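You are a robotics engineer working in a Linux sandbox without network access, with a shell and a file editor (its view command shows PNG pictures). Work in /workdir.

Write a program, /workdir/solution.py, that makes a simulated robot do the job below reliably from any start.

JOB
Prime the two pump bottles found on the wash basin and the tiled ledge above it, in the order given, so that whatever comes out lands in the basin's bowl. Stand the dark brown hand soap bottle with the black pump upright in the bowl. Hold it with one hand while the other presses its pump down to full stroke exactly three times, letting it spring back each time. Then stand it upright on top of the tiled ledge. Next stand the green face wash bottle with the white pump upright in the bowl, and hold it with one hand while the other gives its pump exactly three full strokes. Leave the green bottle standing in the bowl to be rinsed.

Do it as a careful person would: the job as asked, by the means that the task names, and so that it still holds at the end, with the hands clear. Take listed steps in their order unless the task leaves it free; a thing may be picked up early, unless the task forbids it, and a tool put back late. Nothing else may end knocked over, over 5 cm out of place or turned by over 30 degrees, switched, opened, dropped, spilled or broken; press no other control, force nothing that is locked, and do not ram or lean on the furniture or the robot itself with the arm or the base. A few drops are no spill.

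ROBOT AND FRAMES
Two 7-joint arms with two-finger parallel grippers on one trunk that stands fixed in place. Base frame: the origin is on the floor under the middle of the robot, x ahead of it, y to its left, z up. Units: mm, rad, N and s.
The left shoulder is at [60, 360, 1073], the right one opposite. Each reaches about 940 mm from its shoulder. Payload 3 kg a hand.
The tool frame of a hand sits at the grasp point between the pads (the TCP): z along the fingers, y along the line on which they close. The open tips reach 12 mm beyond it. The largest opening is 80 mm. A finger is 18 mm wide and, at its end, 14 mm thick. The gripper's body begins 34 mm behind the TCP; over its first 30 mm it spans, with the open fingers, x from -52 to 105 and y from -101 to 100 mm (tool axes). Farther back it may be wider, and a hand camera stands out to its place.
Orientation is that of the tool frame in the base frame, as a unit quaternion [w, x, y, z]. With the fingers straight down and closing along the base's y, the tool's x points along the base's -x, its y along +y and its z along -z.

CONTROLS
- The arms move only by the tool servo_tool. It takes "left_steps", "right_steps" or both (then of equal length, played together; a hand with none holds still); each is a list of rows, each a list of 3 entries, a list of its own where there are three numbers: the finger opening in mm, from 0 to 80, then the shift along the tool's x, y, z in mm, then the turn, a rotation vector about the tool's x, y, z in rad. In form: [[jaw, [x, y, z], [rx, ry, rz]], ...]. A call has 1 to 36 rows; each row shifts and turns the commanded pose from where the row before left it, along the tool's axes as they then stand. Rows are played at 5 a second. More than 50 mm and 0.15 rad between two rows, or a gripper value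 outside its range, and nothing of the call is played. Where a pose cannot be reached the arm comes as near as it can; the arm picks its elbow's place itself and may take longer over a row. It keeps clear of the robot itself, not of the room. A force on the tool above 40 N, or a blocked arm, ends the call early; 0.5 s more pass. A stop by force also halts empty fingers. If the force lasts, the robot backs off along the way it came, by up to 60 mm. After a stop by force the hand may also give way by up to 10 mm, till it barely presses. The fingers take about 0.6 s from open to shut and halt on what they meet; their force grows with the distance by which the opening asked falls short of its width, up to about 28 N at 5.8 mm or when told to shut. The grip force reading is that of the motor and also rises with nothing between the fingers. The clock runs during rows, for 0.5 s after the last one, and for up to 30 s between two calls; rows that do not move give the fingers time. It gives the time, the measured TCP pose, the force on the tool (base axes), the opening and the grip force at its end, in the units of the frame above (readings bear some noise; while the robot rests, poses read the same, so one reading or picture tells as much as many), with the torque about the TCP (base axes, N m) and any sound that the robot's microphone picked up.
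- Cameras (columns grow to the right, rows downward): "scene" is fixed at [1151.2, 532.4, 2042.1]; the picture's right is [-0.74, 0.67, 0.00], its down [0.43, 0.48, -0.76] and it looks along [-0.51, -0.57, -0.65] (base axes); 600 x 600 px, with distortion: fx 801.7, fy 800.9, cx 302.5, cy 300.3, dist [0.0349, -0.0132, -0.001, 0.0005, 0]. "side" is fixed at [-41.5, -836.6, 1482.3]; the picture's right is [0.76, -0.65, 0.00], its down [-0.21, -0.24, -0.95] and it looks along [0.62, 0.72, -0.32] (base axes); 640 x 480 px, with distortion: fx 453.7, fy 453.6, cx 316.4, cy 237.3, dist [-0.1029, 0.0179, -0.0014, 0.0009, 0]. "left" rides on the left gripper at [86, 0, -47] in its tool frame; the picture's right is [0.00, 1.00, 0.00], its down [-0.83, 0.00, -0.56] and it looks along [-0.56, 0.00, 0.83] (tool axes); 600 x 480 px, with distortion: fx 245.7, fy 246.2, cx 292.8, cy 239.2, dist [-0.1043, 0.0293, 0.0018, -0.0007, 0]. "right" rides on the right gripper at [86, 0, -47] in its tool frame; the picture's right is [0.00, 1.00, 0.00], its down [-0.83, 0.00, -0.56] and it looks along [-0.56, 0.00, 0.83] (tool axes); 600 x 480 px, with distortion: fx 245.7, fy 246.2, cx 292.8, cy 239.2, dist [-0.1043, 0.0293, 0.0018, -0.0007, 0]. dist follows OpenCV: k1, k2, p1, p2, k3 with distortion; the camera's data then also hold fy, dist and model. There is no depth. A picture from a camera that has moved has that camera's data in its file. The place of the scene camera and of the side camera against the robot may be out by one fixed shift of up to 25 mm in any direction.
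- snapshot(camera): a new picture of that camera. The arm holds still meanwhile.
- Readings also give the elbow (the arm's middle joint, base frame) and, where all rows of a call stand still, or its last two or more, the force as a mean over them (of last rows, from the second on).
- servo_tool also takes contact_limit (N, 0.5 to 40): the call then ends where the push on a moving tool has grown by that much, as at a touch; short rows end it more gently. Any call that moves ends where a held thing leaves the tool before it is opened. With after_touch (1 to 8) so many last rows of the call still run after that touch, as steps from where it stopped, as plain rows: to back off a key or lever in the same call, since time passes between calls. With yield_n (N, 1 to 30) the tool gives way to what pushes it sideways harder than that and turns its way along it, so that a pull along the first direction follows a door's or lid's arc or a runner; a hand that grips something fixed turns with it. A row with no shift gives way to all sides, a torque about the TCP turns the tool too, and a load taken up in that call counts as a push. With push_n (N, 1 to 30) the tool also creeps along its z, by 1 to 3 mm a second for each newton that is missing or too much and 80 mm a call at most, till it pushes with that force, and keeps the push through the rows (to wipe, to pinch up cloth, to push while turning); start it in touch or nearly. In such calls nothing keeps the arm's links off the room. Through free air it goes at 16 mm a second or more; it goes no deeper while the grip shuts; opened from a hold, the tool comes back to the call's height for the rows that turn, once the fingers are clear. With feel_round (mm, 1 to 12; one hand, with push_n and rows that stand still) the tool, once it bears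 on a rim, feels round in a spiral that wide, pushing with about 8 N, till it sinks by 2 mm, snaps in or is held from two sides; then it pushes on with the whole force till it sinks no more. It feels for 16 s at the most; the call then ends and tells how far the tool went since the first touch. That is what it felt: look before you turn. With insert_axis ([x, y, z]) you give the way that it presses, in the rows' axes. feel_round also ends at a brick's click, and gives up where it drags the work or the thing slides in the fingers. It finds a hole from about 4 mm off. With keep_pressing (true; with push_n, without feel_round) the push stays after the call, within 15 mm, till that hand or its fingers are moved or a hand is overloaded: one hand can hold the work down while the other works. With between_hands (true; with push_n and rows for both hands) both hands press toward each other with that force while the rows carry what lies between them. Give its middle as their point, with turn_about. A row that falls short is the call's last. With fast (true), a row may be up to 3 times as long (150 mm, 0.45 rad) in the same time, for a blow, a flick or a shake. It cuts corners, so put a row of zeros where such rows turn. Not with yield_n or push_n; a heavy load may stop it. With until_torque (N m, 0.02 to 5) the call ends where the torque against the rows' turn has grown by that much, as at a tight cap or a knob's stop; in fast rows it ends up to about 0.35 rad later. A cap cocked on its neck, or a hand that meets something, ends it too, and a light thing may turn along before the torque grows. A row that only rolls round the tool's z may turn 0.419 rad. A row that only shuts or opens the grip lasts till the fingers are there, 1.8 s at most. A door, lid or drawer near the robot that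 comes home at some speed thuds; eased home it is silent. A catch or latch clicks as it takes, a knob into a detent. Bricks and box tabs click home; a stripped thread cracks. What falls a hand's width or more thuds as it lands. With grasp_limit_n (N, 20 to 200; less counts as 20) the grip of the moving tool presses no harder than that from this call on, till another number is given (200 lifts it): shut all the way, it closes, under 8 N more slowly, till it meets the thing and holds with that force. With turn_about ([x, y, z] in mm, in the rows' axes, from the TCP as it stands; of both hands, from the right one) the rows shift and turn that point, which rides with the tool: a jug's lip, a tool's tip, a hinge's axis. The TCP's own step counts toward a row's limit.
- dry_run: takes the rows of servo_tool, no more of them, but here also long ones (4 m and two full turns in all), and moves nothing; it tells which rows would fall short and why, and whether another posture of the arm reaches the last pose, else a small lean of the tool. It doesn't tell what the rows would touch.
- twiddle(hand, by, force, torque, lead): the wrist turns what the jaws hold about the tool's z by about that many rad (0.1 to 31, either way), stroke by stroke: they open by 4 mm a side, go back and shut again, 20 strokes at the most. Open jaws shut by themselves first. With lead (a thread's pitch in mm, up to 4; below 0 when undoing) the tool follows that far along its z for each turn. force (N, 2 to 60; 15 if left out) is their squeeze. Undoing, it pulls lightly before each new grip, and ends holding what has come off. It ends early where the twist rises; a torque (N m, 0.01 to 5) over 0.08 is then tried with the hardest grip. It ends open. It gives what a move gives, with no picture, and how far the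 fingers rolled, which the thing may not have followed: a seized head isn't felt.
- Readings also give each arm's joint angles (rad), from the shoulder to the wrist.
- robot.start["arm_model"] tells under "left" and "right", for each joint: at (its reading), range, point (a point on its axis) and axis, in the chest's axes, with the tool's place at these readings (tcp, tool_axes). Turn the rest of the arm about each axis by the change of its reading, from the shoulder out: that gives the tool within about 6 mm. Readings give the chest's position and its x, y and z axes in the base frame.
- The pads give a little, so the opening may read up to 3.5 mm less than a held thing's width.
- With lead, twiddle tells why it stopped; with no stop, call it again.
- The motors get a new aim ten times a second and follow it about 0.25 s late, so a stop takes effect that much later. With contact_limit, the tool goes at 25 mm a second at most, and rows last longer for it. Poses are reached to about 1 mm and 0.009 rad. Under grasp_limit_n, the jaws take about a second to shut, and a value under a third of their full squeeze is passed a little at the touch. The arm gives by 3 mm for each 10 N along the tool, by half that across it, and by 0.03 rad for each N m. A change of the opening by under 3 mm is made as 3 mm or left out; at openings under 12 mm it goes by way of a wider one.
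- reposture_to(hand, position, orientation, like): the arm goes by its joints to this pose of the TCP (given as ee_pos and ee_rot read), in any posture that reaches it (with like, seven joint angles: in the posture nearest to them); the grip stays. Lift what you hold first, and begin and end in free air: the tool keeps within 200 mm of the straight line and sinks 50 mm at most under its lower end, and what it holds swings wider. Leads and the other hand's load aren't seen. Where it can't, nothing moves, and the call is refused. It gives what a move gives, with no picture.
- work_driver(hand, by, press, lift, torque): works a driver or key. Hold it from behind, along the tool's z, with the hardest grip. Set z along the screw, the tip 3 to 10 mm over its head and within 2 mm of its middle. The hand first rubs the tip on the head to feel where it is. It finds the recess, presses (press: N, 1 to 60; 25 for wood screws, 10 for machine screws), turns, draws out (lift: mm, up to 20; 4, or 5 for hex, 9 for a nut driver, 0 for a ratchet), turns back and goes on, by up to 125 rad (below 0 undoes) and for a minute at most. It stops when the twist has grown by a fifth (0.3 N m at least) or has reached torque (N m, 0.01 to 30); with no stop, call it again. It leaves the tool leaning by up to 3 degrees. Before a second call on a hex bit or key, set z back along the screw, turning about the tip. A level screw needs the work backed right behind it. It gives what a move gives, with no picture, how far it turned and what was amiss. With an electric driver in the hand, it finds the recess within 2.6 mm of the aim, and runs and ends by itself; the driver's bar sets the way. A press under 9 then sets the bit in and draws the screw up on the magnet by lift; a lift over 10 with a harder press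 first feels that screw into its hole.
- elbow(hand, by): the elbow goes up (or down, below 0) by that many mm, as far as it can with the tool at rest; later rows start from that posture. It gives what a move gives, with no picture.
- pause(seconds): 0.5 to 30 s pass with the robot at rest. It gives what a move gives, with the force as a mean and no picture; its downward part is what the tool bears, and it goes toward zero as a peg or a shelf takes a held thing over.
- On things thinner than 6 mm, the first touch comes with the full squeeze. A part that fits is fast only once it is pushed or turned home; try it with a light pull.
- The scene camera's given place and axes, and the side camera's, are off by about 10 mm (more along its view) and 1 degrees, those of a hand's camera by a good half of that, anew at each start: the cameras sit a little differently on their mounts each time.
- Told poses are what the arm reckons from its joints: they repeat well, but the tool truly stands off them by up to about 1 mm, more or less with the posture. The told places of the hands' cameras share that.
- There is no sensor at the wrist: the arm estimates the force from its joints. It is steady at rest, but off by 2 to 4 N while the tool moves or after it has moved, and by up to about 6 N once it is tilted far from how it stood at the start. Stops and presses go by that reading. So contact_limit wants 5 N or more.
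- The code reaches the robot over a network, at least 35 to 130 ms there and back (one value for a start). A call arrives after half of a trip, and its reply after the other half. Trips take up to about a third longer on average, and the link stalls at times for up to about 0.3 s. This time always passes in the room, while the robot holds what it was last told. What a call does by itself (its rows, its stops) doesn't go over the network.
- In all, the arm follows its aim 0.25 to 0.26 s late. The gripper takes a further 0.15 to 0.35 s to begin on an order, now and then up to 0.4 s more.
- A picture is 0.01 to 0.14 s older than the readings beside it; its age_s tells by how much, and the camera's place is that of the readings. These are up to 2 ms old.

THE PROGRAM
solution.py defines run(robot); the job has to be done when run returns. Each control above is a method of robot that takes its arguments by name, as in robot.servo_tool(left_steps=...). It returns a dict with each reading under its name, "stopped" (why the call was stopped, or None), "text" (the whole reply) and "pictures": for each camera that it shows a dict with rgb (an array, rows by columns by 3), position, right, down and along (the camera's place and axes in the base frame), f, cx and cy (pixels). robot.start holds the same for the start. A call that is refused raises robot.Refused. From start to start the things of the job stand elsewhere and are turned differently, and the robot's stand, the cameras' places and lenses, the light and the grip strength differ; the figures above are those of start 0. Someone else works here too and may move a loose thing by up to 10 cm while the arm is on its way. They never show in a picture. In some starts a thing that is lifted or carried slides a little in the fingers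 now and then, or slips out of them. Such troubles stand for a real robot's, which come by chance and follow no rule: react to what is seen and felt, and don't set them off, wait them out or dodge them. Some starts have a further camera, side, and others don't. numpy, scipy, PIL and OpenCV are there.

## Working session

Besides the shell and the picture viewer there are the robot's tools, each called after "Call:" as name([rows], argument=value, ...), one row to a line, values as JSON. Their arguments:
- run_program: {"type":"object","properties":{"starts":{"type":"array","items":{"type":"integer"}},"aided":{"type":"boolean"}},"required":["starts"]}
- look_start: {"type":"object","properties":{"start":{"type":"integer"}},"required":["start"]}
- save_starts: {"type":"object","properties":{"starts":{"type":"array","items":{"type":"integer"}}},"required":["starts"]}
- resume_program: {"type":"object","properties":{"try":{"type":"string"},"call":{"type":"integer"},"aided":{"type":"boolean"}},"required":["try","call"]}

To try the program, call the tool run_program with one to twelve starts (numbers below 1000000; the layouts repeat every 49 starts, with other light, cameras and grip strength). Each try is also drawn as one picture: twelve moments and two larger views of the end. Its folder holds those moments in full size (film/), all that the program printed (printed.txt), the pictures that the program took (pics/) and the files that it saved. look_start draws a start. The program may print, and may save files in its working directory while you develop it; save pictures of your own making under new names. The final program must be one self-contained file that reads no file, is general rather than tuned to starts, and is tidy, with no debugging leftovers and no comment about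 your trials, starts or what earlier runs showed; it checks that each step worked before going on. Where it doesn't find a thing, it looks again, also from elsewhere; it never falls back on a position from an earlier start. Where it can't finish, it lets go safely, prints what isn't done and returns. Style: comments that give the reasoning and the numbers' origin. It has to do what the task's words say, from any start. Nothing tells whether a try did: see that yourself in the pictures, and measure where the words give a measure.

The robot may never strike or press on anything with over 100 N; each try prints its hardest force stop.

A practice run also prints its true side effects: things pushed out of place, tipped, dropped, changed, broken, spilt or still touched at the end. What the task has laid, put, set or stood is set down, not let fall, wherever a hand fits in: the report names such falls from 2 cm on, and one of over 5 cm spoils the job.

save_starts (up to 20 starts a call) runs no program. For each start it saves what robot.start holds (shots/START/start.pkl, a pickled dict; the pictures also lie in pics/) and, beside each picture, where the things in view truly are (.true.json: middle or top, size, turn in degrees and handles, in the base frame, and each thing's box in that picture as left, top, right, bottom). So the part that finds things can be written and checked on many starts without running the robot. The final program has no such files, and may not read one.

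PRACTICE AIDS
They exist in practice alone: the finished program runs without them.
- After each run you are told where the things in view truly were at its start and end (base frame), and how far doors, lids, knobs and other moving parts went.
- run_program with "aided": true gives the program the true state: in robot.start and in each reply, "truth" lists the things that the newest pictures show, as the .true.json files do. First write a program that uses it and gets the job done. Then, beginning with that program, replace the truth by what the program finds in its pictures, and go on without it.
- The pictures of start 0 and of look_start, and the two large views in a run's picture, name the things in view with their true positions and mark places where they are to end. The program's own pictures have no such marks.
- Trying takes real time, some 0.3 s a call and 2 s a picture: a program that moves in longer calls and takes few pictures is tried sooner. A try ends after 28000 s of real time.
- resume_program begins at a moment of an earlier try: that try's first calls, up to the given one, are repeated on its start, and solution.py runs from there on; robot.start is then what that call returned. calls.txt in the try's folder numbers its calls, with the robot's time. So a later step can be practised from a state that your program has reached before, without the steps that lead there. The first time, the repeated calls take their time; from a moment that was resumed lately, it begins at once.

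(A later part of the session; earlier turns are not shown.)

```bash
cd /workdir && ls && wc -l src/* dev/*.py && cat src/1_base.py src/2_world.py
```

```text
build.py
dev
kin.py
mont.py
ortho.py
pics
runs
shots
solution.py
src
start0
summ.py
truth.py
view
  225 src/1_base.py
  170 src/2_world.py
  321 src/3_plan.py
   67 src/4_arms.py
  198 src/6_job.py
   52 dev/ba.py
   11 dev/common.py
  145 dev/core0.py
   18 dev/ctrl.py
   25 dev/ctrl2.py
   36 dev/ctrl3.py
   22 dev/devhook.py
   22 dev/exp1.py
   41 dev/exp2.py
   16 dev/exp3.py
   25 dev/exp4.py
   78 dev/fake.py
    9 dev/hops.py
   23 dev/hops2.py
   10 dev/hops3.py
   11 dev/hops4.py
    8 dev/log.py
   23 dev/meas.py
   12 dev/meas2.py
    7 dev/meas3.py
   20 dev/padstat.py
   18 dev/stub.py
    7 dev/t1.py
   20 dev/t2.py
   11 dev/t3.py
   13 dev/t4.py
   16 dev/t5.py
   15 dev/t6.py
 1695 total
"""Prime two pump bottles in a wash basin with a two-armed robot.

The program finds the basin and the bottles in its pictures, and plans every
move against a model of the arms and of the fittings round the basin.  Each
bottle is stood in the bowl and let go, then held by its collar with one hand,
nozzle pointing away from that hand, while the other hand presses the pump.

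Units are mm, rad and N.  Poses are 4 x 4 matrices in the base frame unless a
name or comment says otherwise.  Two more frames are used:
  room:   origin on the floor under the middle of the bowl, u towards the wall,
          v to the left along it, z up;
  bottle: origin in the middle of its foot, x along its nozzle, z up.
"""
from collections import namedtuple

import cv2
import numpy as np
from scipy.optimize import least_squares
from scipy.spatial.transform import Rotation

HANDS = ("left", "right")
OTHER = {"left": "right", "right": "left"}
UP = np.array([0.0, 0.0, 1.0])
inv, norm, rad = np.linalg.inv, np.linalg.norm, np.radians


class Setback(Exception):
    """A step went wrong in a way that a fresh look and a new plan may mend."""


class GiveUp(Exception):
    """The job can't be finished safely."""


# ---------------------------------------------------------------- geometry

def rot(axis, angle):
    """Rotation matrices about axis 0, 1 or 2, for any array of angles."""
    angle = np.asarray(angle, float)
    i, j = (axis + 1) % 3, (axis + 2) % 3
    R = np.zeros(angle.shape + (3, 3))
    R[..., axis, axis] = 1
    R[..., i, i] = R[..., j, j] = np.cos(angle)
    R[..., j, i] = np.sin(angle)
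    R[..., i, j] = -R[..., j, i]
    return R


def pose(R=np.eye(3), p=(0, 0, 0)):
    R, p = np.asarray(R, float), np.asarray(p, float)
    T = np.zeros(np.broadcast_shapes(R.shape[:-2], p.shape[:-1]) + (4, 4))
    T[..., :3, :3], T[..., :3, 3], T[..., 3, 3] = R, p, 1
    return T


def shifted(T, by):
    return pose(p=by) @ T


def backed(T, mm):
    """The tool pose T drawn back along its fingers."""
    return T @ pose(p=(0, 0, -mm))


def apply(T, points):
    """Points (n, 3) moved by one pose, or by each of a stack of poses."""
    offset = T[..., None, :3, 3] if T.ndim > 2 else T[:3, 3]
    return np.asarray(points, float) @ np.swapaxes(T[..., :3, :3], -1, -2) + offset


def unit(v):
    v = np.asarray(v, float)
    return v / norm(v, axis=-1, keepdims=True)


def wrap(angle):
    return (angle + np.pi) % (2 * np.pi) - np.pi


def heading(T):
    return np.arctan2(T[..., 1, 0], T[..., 0, 0])


def turn_between(A, B):
    """Rotation vector, in base axes, that takes pose A to pose B by less than half a turn."""
    R = B[..., :3, :3] @ np.swapaxes(A[..., :3, :3], -1, -2)
    axis = np.stack([R[..., 2, 1] - R[..., 1, 2], R[..., 0, 2] - R[..., 2, 0], R[..., 1, 0] - R[..., 0, 1]], -1)
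    length = norm(axis, axis=-1, keepdims=True) + 1e-12
    return axis / length * np.arctan2(length, np.trace(R, axis1=-2, axis2=-1)[..., None] - 1)


def between(A, B, count):
    """count evenly spaced poses on the straight way from A (left out) to B."""
    turn = Rotation.from_rotvec(turn_between(A, B) / count).as_matrix()
    shift, poses = (B[..., :3, 3] - A[..., :3, 3]) / count, [A]
    for _ in range(count):
        poses.append(pose(turn @ poses[-1][..., :3, :3], poses[-1][..., :3, 3] + shift))
    return poses[1:]


def combos(*values):
    """Every combination of the values, as one flat array for each."""
    return [a.ravel() for a in np.meshgrid(*values, indexing="ij")]


def ring(radius, z, count):
    a = np.arange(count) * 2 * np.pi / count
    return np.c_[radius * np.cos(a), radius * np.sin(a), np.full(count, z)]


# -------------------------------------------------------------- kinematics
# Link lengths and joint ranges are those of robot.start["arm_model"], written as
# modified Denavit-Hartenberg rows (a, d, alpha) for the right arm.  The left arm
# is its mirror image at the same joint readings.

LINKS = [pose(rot(0, rad(alpha))) @ pose(p=(a, 0, d)) for a, d, alpha in
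         [(0, 333, 0), (0, 0, -90), (0, 316, 90), (82.5, 0, 90), (-82.5, 384, -90), (0, 0, 90), (88, 0, 90)]]
FLANGE = pose(rot(2, 0.75 * np.pi), (0, 0, 207))
FOOT = pose(p=(60, -360, 740))
SHOULDER = (FOOT @ LINKS[0])[:3, 3]
MIRROR = np.diag([1.0, -1, 1, 1])
Q_SIGN = np.array([1.0, 1, 1, -1, 1, -1, 1])
Q_ZERO = np.array([0, 0, 0, 0, 0, np.pi, np.pi / 4])
# The elbow is straight at 0.47 rad, so that is taken as its lower end.
Q_LOW = np.array([-2.86, -1.72, -2.86, 0.47, -2.86, -0.57, -3.64])
Q_HIGH = np.array([2.86, 1.72, 2.86, 3.03, 2.86, 3.12, 2.07])
JOINT_ROOM = 0.17       # plans keep this far from the ends: reposture_to may land 0.1 rad off


def frames(hand, q):
    """Poses (n, 9, 4, 4) of the foot, the seven links and the tool."""
    angles = np.atleast_2d(q) * Q_SIGN + Q_ZERO
    F = np.empty((len(angles), 9, 4, 4))
    F[:, 0] = FOOT
    for i in range(7):
        F[:, i + 1] = F[:, i] @ LINKS[i] @ pose(rot(2, angles[:, i]))
    F[:, 8] = F[:, 7] @ FLANGE
    if hand == "left":
        F = MIRROR @ F
        F[:, 8] = F[:, 8] @ MIRROR
    return F


def tool_pose(hand, q):
    return frames(hand, q)[0, 8]


def joint_room(q):
    return np.minimum(q - Q_LOW, Q_HIGH - q).min(-1)


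def postures(hand, T, rng, samples=24):
    """Joint readings that reach the tool poses T (n, 4, 4), and the index of each one's pose.

    With the last joint fixed the arm has a closed solution: the wrist's distance from
    the shoulder gives the elbow, its direction the joints 5 and 6, the rest the shoulder.
    """
    if hand == "left":
        T = MIRROR @ T @ MIRROR
    spread = (np.arange(samples) + rng.random((len(T), 1))) / samples
    t7 = Q_LOW[6] + spread * (Q_HIGH[6] - Q_LOW[6]) + Q_ZERO[6]
    wrist = T[:, None] @ inv(FLANGE) @ pose(rot(2, -t7)) @ inv(LINKS[6])
    d = np.einsum("...ji,...j->...i", wrist[..., :3, :3], SHOULDER - wrist[..., :3, 3])
    x, y, z = np.moveaxis(d, -1, 0)
    upper, fore, offset = 316, 384, 82.5
    a, b = np.hypot(upper, offset), np.hypot(fore, offset)
    found = []
    with np.errstate(invalid="ignore", divide="ignore"):
        t4 = -(np.arctan2(offset, upper) + np.arctan2(offset, fore)
               + np.arccos(((d * d).sum(-1) - a * a - b * b) / (2 * a * b)))
        across = offset - offset * np.cos(t4) - upper * np.sin(t4)
        lean = np.arcsin((offset * np.sin(t4) - upper * np.cos(t4) - fore) / np.hypot(x, y))
        for t6 in (lean, np.pi - lean):
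            t6 = (t6 - np.arctan2(y, x) + 1) % (2 * np.pi) - 1
            t5 = np.arctan2(z / across, (np.cos(t6) * x - np.sin(t6) * y) / across)
            R = wrist[..., :3, :3]
            for link, angle in ((5, t6), (4, t5), (3, t4)):
                R = R @ rot(2, -angle) @ LINKS[link][:3, :3].T
            for k in (1, -1):
                angles = [np.arctan2(k * R[..., 1, 2], k * R[..., 0, 2]), k * np.arccos(R[..., 2, 2]),
                          np.arctan2(k * R[..., 2, 1], -k * R[..., 2, 0]), t4, t5, t6, t7]
                found.append((np.stack(angles, -1) - Q_ZERO) * Q_SIGN)
    Q = np.concatenate(found, 1)
    usable = joint_room(Q) > JOINT_ROOM
    return Q[usable], np.nonzero(usable)[0]


def jacobian(q):
    """The right tool's poses, and its motion (n, 7, 6) for each joint; 300 mm count as 1 rad."""
    F = frames("right", q)
    axes = F[:, 1:8, :3, 2] * Q_SIGN[:, None]
    return F[:, 8], np.concatenate([np.cross(axes, F[:, 8:, :3, 3] - F[:, 1:8, :3, 3]) / 300, axes], 2)


def least_change(J, motion):
    return (J @ np.linalg.solve(np.swapaxes(J, 1, 2) @ J + 1e-4 * np.eye(6), motion[..., None]))[..., 0]


def follow(hand, q, way, counts):
    """Foresee the joints while servo_tool takes the tool straight from pose to pose of way.

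    servo_tool makes the least joint change for each bit of the way; this does the same in
    counts steps to a leg, by the midpoint rule.  It takes n start postures and n poses for each
    leg.  Returns the joints (n, steps, 7) and, for each start, the least room to a joint's end,
    which is below 0 where the arm can't follow.
    """
    if hand == "left":
        way = [MIRROR @ T @ MIRROR for T in way]
    q = np.array(np.broadcast_to(q, (len(way[0]), 7)))
    last, track, room = frames("right", q)[:, 8], [q], np.full(len(q), np.inf)
    for goal, count in zip(way, counts):
        for T in between(last, goal, count):
            q, live = q.copy(), np.nonzero(room > 0)[0]
            if len(live):
                here, J = jacobian(q[live])
                miss = np.c_[(T[live, :3, 3] - here[:, :3, 3]) / 300, turn_between(here, T[live])]
                first = least_change(J, miss)
                step = least_change(jacobian(q[live] + first / 2)[1], miss)
                q[live] += step
                # Near a singular posture the two guesses differ, or the joints have to race.
                wild = (norm(step - first, axis=1) > 0.12) | (norm(step, axis=1) > 5 * norm(miss, axis=1) + 0.02)
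                room[live] = np.minimum(room[live], np.where(wild, -1, joint_room(q[live])))
            track.append(q)
        last = goal
    return np.stack(track, 1), room

# ------------------------------------------------------- shapes and clearance
# The robot and the bottles are covered with balls (x, y, z, radius), the fittings with
# boxes and upright posts.  Sizes were measured in close pictures, the bowl's by touch.

# Balls in the links' frames, some 8 mm larger than the links.
LINK_BALLS = {
    0: [(0, 0, 70, 85), (-80, 0, 50, 85)],
    1: [(0, -75, 0, 62), (0, -20, 0, 64), (0, 0, -130, 68)],
    2: [(0, 0, 20, 64), (0, 0, 75, 62), (0, -80, 15, 66), (0, -155, 0, 66)],
    3: [(0, 0, -85, 66), (40, 25, -30, 64), (82, 58, 0, 62), (82, 10, 0, 63)],
    4: [(0, 0, 10, 63), (0, 0, 58, 62), (-45, 40, 25, 64), (-82, 85, 0, 66)],
    5: [(0, 0, -220, 65), (0, 45, -180, 56), (0, 75, -140, 44), (0, 85, -100, 42), (0, 90, -55, 46),
        (0, 82, 0, 57), (0, 35, 0, 57)],
    6: [(0, 0, 5, 56), (45, 10, 5, 56), (88, 42, 0, 54), (88, 5, 0, 53), (88, -28, 0, 52)],
    7: [(0, 0, 72, 51), (42, 42, 83, 36)]}
ARM_LINK = np.array([link for link, balls in LINK_BALLS.items() for _ in balls])
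ARM_BALLS = np.array([ball for balls in LINK_BALLS.values() for ball in balls], float)
# The gripper's body tapers to a palm 32 mm thick; then its camera, the camera's stalk,
# and the box on the other side.
PALM_BALLS = np.array(
    [(x, y, -45.5, 12) for x in (-5, 5) for y in np.linspace(-89, 89, 16)]
    + [(0, y, -64, 24) for y in np.linspace(-78, 78, 9)]
    + [(0, y, -88, 33 - abs(y) / 9) for y in np.linspace(-78, 78, 7)]
    + [(0, y, -110, 24) for y in (-75, 75)]
    + [(92, 0, -66, 23), (68, 0, -79, 11), (50, 0, -86, 11), (-38, 0, -55, 21), (-38, 0, -72, 21)])
# One finger, with y counted from the face of its pad.
FINGER_BALLS = np.array([(-3, 7, 5, 7), (3, 7, 5, 7), (-3, 7, -3, 7), (3, 7, -3, 7), (-3, 12, -12, 8),
                         (3, 12, -12, 8), (0, 15, -21, 11), (0, 15, -30, 11.5)])


def hand_balls(jaw):
    finger = FINGER_BALLS + (0, jaw / 2, 0, 0)
    return np.r_[PALM_BALLS, finger, finger * (1, -1, 1, 1)]


def moved(T, balls):
    centres = apply(T, balls[:, :3])
    return np.concatenate([centres, np.broadcast_to(balls[:, 3:], centres.shape[:-1] + (1,))], -1)


def arm_balls(F):
    links = F[:, ARM_LINK, :3]
    centres = np.einsum("nsij,sj->nsi", links[..., :3], ARM_BALLS[:, :3]) + links[..., 3]
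    return np.concatenate([centres, np.broadcast_to(ARM_BALLS[:, 3:], centres.shape[:-1] + (1,))], -1)


def robot_balls(hand, q, jaw):
    F = frames(hand, q)
    return np.concatenate([arm_balls(F), moved(F[:, 8], hand_balls(jaw))], 1)


def ball_gap(A, B):
    """Least gap between each set of balls in A (n, a, 4) and the balls B (b, 4) or (n, b, 4)."""
    A, B = A.astype("f4"), B.astype("f4")
    a, b = A[..., :3], B[..., :3]
    square = (a * a).sum(-1)[..., None] + (b * b).sum(-1)[..., None, :] - 2 * a @ np.swapaxes(b, -1, -2)
    return ((np.sqrt(np.abs(square)) - B[..., None, :, 3]).min(-1) - A[..., 3]).min(-1)


def box(u0, u1, v0, v1, z0, z1):
    """A solid is its middle, its half sizes and the radius by which its plan is rounded out."""
    return (u0 + u1) / 2, (v0 + v1) / 2, (z0 + z1) / 2, (u1 - u0) / 2, (v1 - v0) / 2, (z1 - z0) / 2, 0


def post(u, v, radius, z0, z1):
    return u, v, (z0 + z1) / 2, 0, 0, (z1 - z0) / 2, radius


def solid_gap(centres, radii, solids):
    """Least gap between each set of balls (n, a) and the solids."""
    centres, solids = centres.astype("f4"), solids.astype("f4")
    u, v, z = (np.maximum(np.abs(centres[..., i, None] - solids[:, i]) - solids[:, 3 + i], 0) for i in range(3))
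    flat = np.maximum(np.sqrt(u * u + v * v) - solids[:, 6], 0)
    return (np.sqrt((flat * flat + z * z).min(-1)) - radii).min(-1)


BOWL_Z, DECK_Z, LEDGE_Z = 766.5, 880.0, 1195.0      # the three levels on which bottles stand
WALL_U = 290.0                                      # the tiled wall, and the ledge's front edge
DRAIN = np.array([31.0, 0.0])
FITTINGS = np.array([
    box(WALL_U, 900, -1150, 412, 0, LEDGE_Z), box(495, 900, -2000, 2000, 0, 2500),
    box(455, 900, -300, 330, 1270, 2100),           # mirror
    box(290, 900, 360, 1600, 1270, 2200),           # wall cabinet with its handles
    box(-290, 900, 470, 2000, 0, 895), box(20, 900, 510, 2000, 0, 1170),    # counter, things on it
    box(-150, 900, -1500, -1000, 0, 2500),          # shower curtain
    box(275, 900, -740, -480, 900, 1150),           # flush plate
    # The basin: its floor, and its sloping sides as two steps, the upper one being rim and deck.
    box(-197, 290, -300, 300, 600, BOWL_Z),
    box(-197, -110, -300, 300, 600, 820), box(105, 290, -300, 300, 600, 820),
    box(-197, 290, -300, -165, 600, 820), box(-197, 290, 165, 300, 600, 820),
    box(-197, -145, -300, 300, 600, DECK_Z), box(135, 290, -300, 300, 600, DECK_Z),
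    box(-197, 290, -300, -230, 600, DECK_Z), box(-197, 290, 230, 300, 600, DECK_Z),
    # The tap's body, spout and lever, and the plug on the deck.
    post(238, 12, 23, 880, 1015), box(125, 238, -6, 30, 932, 963), box(150, 238, -2, 26, 1005, 1018),
    post(240, 245, 28, 880, 910),
    # What stands at the ledge's two ends: spray bottle, boxes, basket and plaster box.
    post(436, -269, 17, 1195, 1293), box(400, 500, -432, -322, 1195, 1305),
    box(325, 500, -1150, -535, 1195, 1420), box(330, 400, 290, 405, 1195, 1270)])
# In the base frame: the robot's own table and mast, and the room behind it, which no camera shows.
ROBOT_STAND = np.array([box(-200, 165, -480, 480, 680, 740), box(-175, -65, -55, 55, 740, 1750),
                        box(-2000, -330, -2000, 2000, 0, 2500)])


class Bottle:
    """Shape of one pump bottle, in the bottle frame, and where it was last seen."""

    STROKE = 11.0

    def __init__(self, name, half_axes, long_axis, shoulder, collar, top, nozzle):
        self.name, self.half_axes, self.long_axis = name, half_axes, long_axis
        self.shoulder, self.collar, self.top, self.nozzle = shoulder, collar, top, nozzle
        self.pose = None
        (long, short), (low, high, neck) = half_axes, collar
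        oval = rot(2, long_axis)
        columns = [oval @ (x, 0, 0) for x in {long - short, short - long}]
        self.body_balls = np.array(
            [(*(c + (0, 0, z)), short) for c in columns for z in np.linspace(short, low + 1 - short, 5)]
            + [(*(oval @ (p * (long - 8, short - 8, 1))), 8) for p in ring(1, 8, 8)]
            + [(0, 0, (low + high) / 2, neck)])
        self.pump_balls = np.array(
            [(0, 0, top - 9, 9)] + [(*p, 5.5) for p in ring(neck - 6.5, top - 5, 6)]
            + [(f * nozzle, 0, top - drop, 4.5) for f, drop in ((0.45, 4), (0.6, 4), (0.76, 5), (0.92, 9))])
        self.balls = np.r_[self.body_balls, self.pump_balls]


def the_bottles():
    """collar is its lower edge, upper edge and radius; nozzle is its reach from the axis."""
    return (Bottle("hand soap", half_axes=(34, 24.5), long_axis=rad(-28), shoulder=94,
                   collar=(121, 138, 13.3), top=166, nozzle=42),
            Bottle("face wash", half_axes=(32, 32), long_axis=0, shoulder=87,
                   collar=(113, 131, 14.5), top=160, nozzle=39))


class Obstacles:
    """The fittings, at the room's pose, and some balls: bottles and an arm that stands still."""

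    def __init__(self, room, *balls):
        self.room, self.to_room = room, inv(room)
        self.balls = np.concatenate([np.array([[0, 0, 0, 1.0]]), *balls])

    def plus(self, *balls):
        return Obstacles(self.room, self.balls, *balls)

    def gap(self, balls):
        """Least gap for each set of balls (n, a, 4); in batches, which keeps the arrays small."""
        gaps = [np.empty(0)]
        for i in range(0, len(balls), 64):
            B = balls[i:i + 64]
            centres, radii = B[..., :3], B[..., 3]
            gaps.append(np.minimum.reduce([solid_gap(centres @ self.to_room[:3, :3].T + self.to_room[:3, 3], radii, FITTINGS),
                                           solid_gap(centres, radii, ROBOT_STAND), ball_gap(B, self.balls)]))
        return np.concatenate(gaps)

    def hand_gap(self, T, jaw):
        return self.gap(moved(T, hand_balls(jaw)))

    def arm_gap(self, hand, q, load=None):
        """Gap of the links to the obstacles, and of wrist, gripper and load to their own arm."""
        F = frames(hand, q)
        arm = arm_balls(F)
        front = [arm[:, ARM_LINK >= 6], moved(F[:, 8], PALM_BALLS[32:])]
        if load is not None:
            front.append(moved(F[:, 8], load))
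        own = ball_gap(np.concatenate(front, 1), arm[:, ARM_LINK <= 3])
        return np.minimum(self.gap(arm[:, ARM_LINK >= 2]), own)

    def whole_gap(self, hand, q, jaw):
        return np.minimum(self.arm_gap(hand, q), self.hand_gap(frames(hand, q)[:, 8], jaw))
```

```bash
cd /workdir && cat src/3_plan.py
```

```text
# ----------------------------------------------------------------- planning
# Every move is a chain of straight lines made by servo_tool, whose joints follow() foresees;
# reposture_to is not used, since it picks its way itself and doesn't see the room.  A visit
# goes from the parking place to a "stage" in free air, on to a stand-off and straight to its
# target.  Many ways are drawn at random, and ranked by a merit that is mainly clearance in mm.

PAD_MIDDLE = 3.0        # the pads reach from 6 mm behind the TCP to 12 mm beyond it
STAND_OFF = 85.0        # from here the hand's camera sees the whole bottle before the grip
LEAST_GAP = 3.0         # about the error of a place found from near by
FREE_AIR = 30.0         # least clearance on the way between parking place and stage
HOVER = 22.0            # a bottle is lowered by touch from here: more than a collar can slide in the pads
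# An idle arm is folded back over its own shoulder, fingers down, the wrist's joints in mid-range.
PARKED = np.array([0, -0.9, 0, 1.9, 0, 2.14, -0.8])

Grips = namedtuple("Grips", "tool jaw width bearing merit")
Visits = namedtuple("Visits", "index way track jaw merit")
Transfer = namedtuple("Transfer", "hand visit tool width carry away merit")
Priming = namedtuple("Priming", "hand hold press bearing merit")


def aimed(bearing, tilt, roll):
    """Tool axes with level jaws, pointing along bearing and tilt below the level.

    With roll 0 the hand's camera is underneath, with roll pi it is on top.
    """
    return rot(2, bearing) @ rot(1, np.pi / 2 + tilt) @ rot(2, roll)


def subset(table, which):
    return type(table)(*(column[which] for column in table))


def grips_on(bottle):
    """Ways to take the bottle, as tool poses in the bottle frame, that touch nothing else of it.

    The collar is best: it is round and slim, and the bottle hangs upright from it.  Where the
    nozzle is in the way of that, the body is taken, an oval one across its flat sides.
    """
    (long, short), (low, high, neck) = bottle.half_axes, bottle.collar
    around, middle = rad(np.arange(0, 360, 10)), (low + high) / 2
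    flat = around if long == short else bottle.long_axis + rad([-8, 0, 8, 172, 180, 188])
    kinds = [  # bearings, height of the pads, how far they stay short of the axis, opening, width, merit
        (around, middle + 2.5, 0, 58, 2 * neck, 6), (around, middle + 2.5, 0, 38, 2 * neck, 0),
        (flat, bottle.shoulder - 8, 3, 80, 2 * short, 0)]
    parts = []
    for bearings, height, short_by, jaw, width, merit in kinds:
        bearing, tilt, roll = combos(bearings, rad(np.arange(0, 51, 10)), [0, np.pi])
        tool = backed(pose(aimed(bearing, tilt, roll), height * UP), PAD_MIDDLE + short_by)
        gap = np.minimum.reduce(
            [ball_gap(moved(backed(tool, mm), hand_balls(jaw)), bottle.balls) for mm in (0, 12, 24, 36)]
            + [ball_gap(moved(tool, hand_balls(width)), bottle.pump_balls)])
        same = np.ones(len(tool))
        kind = Grips(tool, jaw * same, width * same, bearing, merit + 1.5 * np.minimum(gap, 8) - 4 * tilt)
        parts.append(subset(kind, gap > LEAST_GAP))
    return Grips(*map(np.concatenate, zip(*parts)))


def by_jaw(measure, T, jaws):
    """measure(poses, jaw) for poses that each have an opening of their own."""
    gaps = np.empty(len(T))
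    for jaw in np.unique(jaws):
        gaps[jaws == jaw] = measure(T[jaws == jaw], jaw)
    return gaps


def best_of_each(group, merit, count):
    """Indices of the count highest merits within each group."""
    order = np.lexsort((-merit, group))
    rank = np.arange(len(order)) - np.searchsorted(group[order], group[order])
    return order[rank < count]


def posture_merit(arm_gap, room):
    return np.minimum(arm_gap, 45) / 4 + 20 * np.minimum(room, 0.55)


class Planner:
    """Plans in a room of known pose, from the arms' joints as they stand."""

    TRAVEL = (4,) * 6       # steps checked on each leg of the way to a stage,
    INWARD = (4, 5)         # and from there to the stand-off and to the target

    def __init__(self, room, joints, rng):
        self.room, self.joints, self.rng = room, joints, rng
        self.empty = Obstacles(room)

    def among(self, bottles):
        return self.empty.plus(*(moved(b.pose, b.balls) for b in bottles if b.pose is not None))

    def around(self, hand, bottles):
        """Obstacles for a hand: the room, these bottles and the other arm."""
        return self.among(bottles).plus(robot_balls(OTHER[hand], self.joints(OTHER[hand]), 80)[0])

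    def stages(self, T):
        """A pose in free air near each T: higher, and farther from the wall."""
        away = self.rng.uniform((-90, -30, 30), (-10, 30, 110), (len(T), 3))
        return shifted(T, away @ self.room[:3, :3].T)

    def travels(self, hand, guides, bend=0.35):
        """Ways that take the tool where it would go if the joints went to the guides on bent lines.

        The arm will end in another posture than its guide, but its wrist turns the right way round.
        """
        start, share = self.joints(hand), np.linspace(0, 1, len(self.TRAVEL) + 1)[1:, None, None]
        bends = self.rng.normal(0, bend, guides.shape) * self.rng.uniform(0, 2, (len(guides), 1))
        return [frames(hand, q)[:, 8] for q in start + share * (guides - start) + np.sin(np.pi * share) * bends]

    def guides(self, hand, T, count):
        """Up to count postures for each pose T, the nearer to the present one the likelier."""
        Q, index = postures(hand, T, self.rng, samples=10)
        keep = best_of_each(index, self.rng.uniform(0, 2, len(Q)) - norm(Q - self.joints(hand), axis=1), count)
        return Q[keep], index[keep]

    @staticmethod
    def along(measure, track):
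        return measure(track.reshape(-1, *track.shape[2:])).reshape(track.shape[:2])

    def homeward(self, hand, obstacles):
        """A clear way to the parking place that ends in nearly the parking posture, or None."""
        way = self.travels(hand, np.tile(PARKED, (700, 1)), bend=0.5)
        track, room = follow(hand, self.joints(hand), way, self.TRAVEL)
        off = norm(track[:, -1] - PARKED, axis=1)
        able = np.nonzero(room > min(JOINT_ROOM, joint_room(self.joints(hand)) - 0.02))[0]
        able = able[np.argsort(off[able])[:300]]
        gaps = self.along(lambda q: obstacles.whole_gap(hand, q, 80), track[able])
        if not len(able):
            return None
        # Out of a tight spot the clearance has to grow only step by step.
        spare = (gaps - np.minimum(gaps[:, :1] - 3 + 3 * np.arange(gaps.shape[1]), FREE_AIR))[:, 1:].min(1)
        best = np.argmax(np.where(spare > 0, np.minimum(spare, 25) - 30 * off[able], -np.inf))
        return [T[able[best]] for T in way] if spare[best] > 0 else None

    def inner_gaps(self, hand, track, jaws, obstacles, target):
        """Least gaps of hand and arm along tracks (n, steps, 7) from a stage to a target.

        The target's own balls count only up to the stand-off: grips_on has seen to the rest.
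        """
        n, steps = track.shape[:2]
        tools = frames(hand, track.reshape(-1, 7))[:, 8].reshape(n, steps, 4, 4)
        outer, with_target = self.INWARD[0] + 1, obstacles.plus(target)
        hand_gap = np.c_[
            self.along(lambda T: by_jaw(with_target.hand_gap, T, np.repeat(jaws, outer)), tools[:, :outer]),
            self.along(lambda T: by_jaw(obstacles.hand_gap, T, np.repeat(jaws, steps - outer)), tools[:, outer:])]
        return hand_gap.min(1), self.along(lambda q: with_target.arm_gap(hand, q), track).min(1)

    def visits(self, hand, T, near, jaws, obstacles, target, count, tries=1500):
        """Up to count ways to each of the poses T, by way of a stage and of near.

        Each has the index of its pose, its own poses (n, 8, 4, 4), its joints, opening and merit.
        """
        able = np.nonzero(np.minimum(by_jaw(obstacles.hand_gap, T, jaws),
                                     by_jaw(obstacles.hand_gap, near, jaws)) > LEAST_GAP)[0]
        index = np.repeat(able, int(np.clip(tries / 3 / max(len(able), 1), 1, 6)))
        stages, with_target = self.stages(near[index]), obstacles.plus(target)
        staged = with_target.hand_gap(stages, 80) > FREE_AIR
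        guides, which = self.guides(hand, stages[staged], 3)
        index = index[staged][which]
        way = self.travels(hand, guides) + [near[index], T[index]]
        track, room = follow(hand, self.joints(hand), way, self.TRAVEL + self.INWARD)
        way, at_stage = np.stack(way, 1), sum(self.TRAVEL)

        # The cheap tests come first.
        keep = np.nonzero(room > JOINT_ROOM)[0]
        gap = with_target.arm_gap(hand, track[keep, -1])
        keep, merit = keep[gap > LEAST_GAP], posture_merit(gap, room[keep])[gap > LEAST_GAP]
        keep = keep[best_of_each(index[keep], merit, 3 * count)]
        hand_gap, arm_gap = self.inner_gaps(hand, track[keep, at_stage:], jaws[index[keep]], obstacles, target)
        clear = np.minimum(hand_gap, arm_gap) > LEAST_GAP
        keep, merit = keep[clear], (2 * np.minimum(hand_gap, 14) + posture_merit(arm_gap, room[keep]))[clear]
        gap = self.along(lambda q: with_target.whole_gap(hand, q, 80), track[keep, 1:at_stage + 1]).min(1)
        keep, merit = keep[gap > FREE_AIR], (merit + np.minimum(gap, 60) / 6)[gap > FREE_AIR]
        best = best_of_each(index[keep], merit, count)
        keep = keep[best]
        return Visits(index[keep], way[keep], track[keep], jaws[index[keep]], merit[best])

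    def primings(self, bottle, at, others, any_nozzle=False):
        """Ways to hold the bottle, standing at pose at, with one hand and press it with the other.

        The nozzle has to point away from the holding hand, so that the squirt falls in the bowl.
        With any_nozzle, the bottle may still be turned to suit.  The best comes first.
        """
        low, high, neck = bottle.collar
        bearing, tilt, roll = combos(rad(np.arange(0, 360, 20) if any_nozzle else np.arange(-80, 81, 10)),
                                     rad([10, 20, 30]), [0, np.pi])
        holds = at @ backed(pose(aimed(bearing, tilt, roll), ((low + high) / 2 + 2.5) * UP), PAD_MIDDLE)
        aside = np.zeros(len(holds)) if any_nozzle else np.abs(bearing)
        # The shut fingertips press, upright or leaning; their lowest edge is rounded by 4 mm.
        turn, lean, roll = combos(rad(np.arange(0, 360, 30)), rad([90, 72, 55]), [0, np.pi])
        R = aimed(turn, lean, roll)
        edge = np.c_[-5 * np.sign(np.round(R[:, 2, 0], 3)), np.zeros(len(R)), np.full(len(R), 8)]
        presses = at @ pose(R, (bottle.top + 4 - bottle.STROKE) * UP - np.einsum("nij,nj->ni", R, edge))
        target, found = moved(at, bottle.body_balls if any_nozzle else bottle.balls), []
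        tries = 500 if any_nozzle else 1500
        for hand in HANDS:
            other = OTHER[hand]
            hold = self.visits(hand, holds, backed(holds, STAND_OFF), np.full(len(holds), 58),
                               self.around(hand, others), target, 2, tries)
            if not len(hold.index):
                continue
            press = self.visits(other, presses, shifted(presses, 60 * UP), np.zeros(len(presses)),
                                self.among(others), target, 3, tries)
            if not len(press.index):
                continue
            down, above = (robot_balls(other, press.track[:, step], 0) for step in (-1, -1 - self.INWARD[1]))
            for i, held in enumerate(robot_balls(hand, hold.track[:, -1], 2 * neck)):
                # The two pairs of fingers are near each other by design, and are left out.
                gap = np.minimum.reduce([ball_gap(down[:, :-16], held), ball_gap(down[:, -16:], held[:-16]),
                                         ball_gap(above, held)])
                merit = press.merit + 12 * lean[press.index] + 1.2 * np.minimum(gap, 28)
                for j in np.argsort(-np.where(gap > 12, merit, -np.inf))[:min(6, np.sum(gap > 12))]:
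                    if ball_gap(robot_balls(other, press.track[j, :sum(self.TRAVEL) + 1], 0), held).min() > FREE_AIR:
                        h = hold.index[i]
                        found.append(Priming(hand, subset(hold, i), subset(press, j), heading(at) + bearing[h],
                                             hold.merit[i] + merit[j] - 8 * tilt[h] - 5 * aside[h]))
                        break
        return sorted(found, key=lambda priming: -priming.merit)

    def bowl_places(self, bottle, others):
        """Bottle poses in the bowl from which it can be primed, and their merits.

        The spots lie beside the drain, and so far inside the flat floor (200 x 300 mm) that
        the nozzle's tip is over it whichever way it points.
        """
        places, merits, nozzles = [], [], rad(np.arange(0, 360, 10))
        for u, v in ((-40, 0), (-30, -55), (-30, 55), (10, -80), (10, 80)):
            at = self.room @ pose(p=(u, v, BOWL_Z))
            ways = self.primings(bottle, at, others, any_nozzle=True)
            if ways:
                aside = np.abs(wrap(nozzles[:, None] - [way.bearing for way in ways]))
                merit = np.where(aside < rad(55), [way.merit for way in ways] - 5 * aside, -np.inf).max(1)
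                places.append(pose(rot(2, nozzles), at[:3, 3])[np.isfinite(merit)])
                merits.append(merit[np.isfinite(merit)])
        if not places:
            raise GiveUp("the hands can't both reach into the bowl")
        return np.concatenate(places), np.concatenate(merits)

    def ledge_places(self, others):
        """Bottle poses on the ledge's free stretch, well in from its edge and away from other bottles."""
        u, v, nozzle = combos([345, 360], np.arange(-300, 241, 20), rad(np.arange(0, 360, 10)))
        places = self.room @ pose(rot(2, nozzle), np.c_[u, v, np.full(len(u), LEDGE_Z)])
        # Half a gripper, 100 mm, and a nozzle have to fit in beside the bottle that is taken next.
        apart = np.full(len(u), 200.0)
        for other in others:
            if other.pose is not None:
                apart = np.minimum(apart, norm(places[:, :3, 3] - other.pose[:3, 3], axis=1))
        return places[apart > 130], (apart - 200)[apart > 130] / 3

    def spare_places(self, bottle, others):
        """Roomy places on the level where the bottle stands, with its nozzle turned from the robot.

        A bottle that is hemmed in can be taken only by grips that don't suit the bowl;
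        it is then stood here first.
        """
        level = bottle.pose[2, 3]
        if level > DECK_Z + 50:
            places, merits = self.ledge_places(others)
        else:
            u, v = ([222], [-230, -200, -170, -140, 150]) if level > DECK_Z - 50 else ([-40, -20], [-90, -50, 50, 90])
            u, v, nozzle = combos(u, v, rad(np.arange(0, 360, 10)))
            places, merits = self.room @ pose(rot(2, nozzle), np.c_[u, v, np.full(len(u), level)]), 0
        return places, merits - 40 * np.maximum(np.abs(wrap(heading(places))) - rad(60), 0)

    def carry_ways(self, start, end):
        """Random ways between bottle poses: lift, off the ledge or deck, over the place, down."""
        n, rng, to_room = len(end), self.rng, inv(self.room)
        a, b = np.tile((to_room @ start)[:3, 3], (n, 1)), (to_room @ end)[:, :3, 3]
        lift = a + np.c_[np.where(np.abs(a[:, 2] - DECK_Z) < 50, -12, 0), np.zeros(n), np.full(n, 35)]
        over = b + np.outer(np.where(b[:, 2] > DECK_Z, 45, rng.uniform(45, 160, n)), UP)
        high, low = np.where(lift[:, 2:] > over[:, 2:], lift, over), np.where(lift[:, 2:] > over[:, 2:], over, lift)
        via = high + rng.uniform(0, 1, (n, 1)) * (low - high) * (1, 1, 0) + rng.uniform((-60, -50, 0), (0, 50, 30), (n, 3))
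        via[:, 0] = np.minimum(via[:, 0], rng.uniform(80, 220, n))
        turn = wrap(heading(end) - heading(start))
        halfway = heading(start) + turn * rng.uniform(0, 1, n)
        return [pose(start[:3, :3], apply(self.room, lift)), pose(rot(2, halfway), apply(self.room, via)),
                pose(end[:, :3, :3], apply(self.room, over)), end]

    def transfer(self, bottle, places, place_merits, others, tries=3000):
        """The best way found to take the bottle and stand it at one of the places, or None."""
        grips, best = grips_on(bottle), None
        T, target = bottle.pose @ grips.tool, moved(bottle.pose, bottle.balls)
        for hand in HANDS:
            obstacles = self.around(hand, others)
            visits = self.visits(hand, T, backed(T, STAND_OFF), grips.jaw, obstacles, target, 2, 2500)
            if not len(visits.index):
                continue
            # Pair grips with places at random, the better ones more often.
            g, merit = visits.index, visits.merit + grips.merit[visits.index]
            i, j = (self.rng.choice(len(m), 4 * tries, p=w / w.sum())
                    for m in (merit, place_merits) for w in [np.exp((m - m.max()) / 8)])
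            end = places[j] @ grips.tool[g[i]]
            wrist = apply(end, [(0, 0, -207)])[:, 0] * (1, 1 if hand == "right" else -1, 1)
            turn = np.abs(wrap(heading(places[j]) - heading(bottle.pose)))
            keep = np.nonzero((norm(wrist - SHOULDER, axis=1) < 790) & (turn < 2.4))[0][:2 * tries]
            keep = keep[by_jaw(obstacles.hand_gap, end[keep], visits.jaw[i[keep]]) > 8][:tries]
            i, j, turn = i[keep], j[keep], turn[keep]
            tool, jaws = grips.tool[g[i]], visits.jaw[i]
            carry = [B @ tool for B in self.carry_ways(bottle.pose, places[j])]
            away = [backed(carry[-1], STAND_OFF), self.stages(backed(carry[-1], STAND_OFF))]
            steps = (2, 12, 12, 4)
            joints, room = follow(hand, visits.track[i, -1], carry + away, steps + self.INWARD[::-1])
            score = merit[i] + place_merits[j] + 20 * np.minimum(room, 0.55) - 3 * turn
            for k in [k for k in np.argsort(-score) if room[k] > JOINT_ROOM][:400]:
                # What the checks below add is at most 24 for the hand and load and 11 for the arm.
                if best is not None and score[k] + 35 < best.merit + 2:
                    break
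                held, free = joints[k, :sum(steps) + 1], joints[k, sum(steps):]
                load, tools = moved(inv(tool[k]), bottle.balls), frames(hand, held)[:, 8]
                gap = min(obstacles.hand_gap(tools, grips.width[g[i[k]]]).min(),
                          obstacles.gap(moved(tools[steps[0]:-steps[-1]], load)).min())
                if gap < LEAST_GAP:
                    continue
                placed = moved(places[j[k]], bottle.balls)
                hand_gap, arm_gap = self.inner_gaps(hand, free[None, ::-1], jaws[k:k + 1], obstacles, placed)
                gap, arm_gap = min(gap, hand_gap[0]), min(arm_gap[0], obstacles.arm_gap(hand, held, load).min())
                total = score[k] + 1.2 * min(gap, 20) + min(arm_gap, 45) / 4
                if (min(gap, arm_gap) > LEAST_GAP and (best is None or total > best.merit)
                        and obstacles.plus(placed).whole_gap(hand, free[-1], 80)[0] > FREE_AIR):
                    best = Transfer(hand, subset(visits, i[k]), tool[k], grips.width[g[i[k]]],
                                    [T[k] for T in carry], [T[k] for T in away], total)
        return best
```

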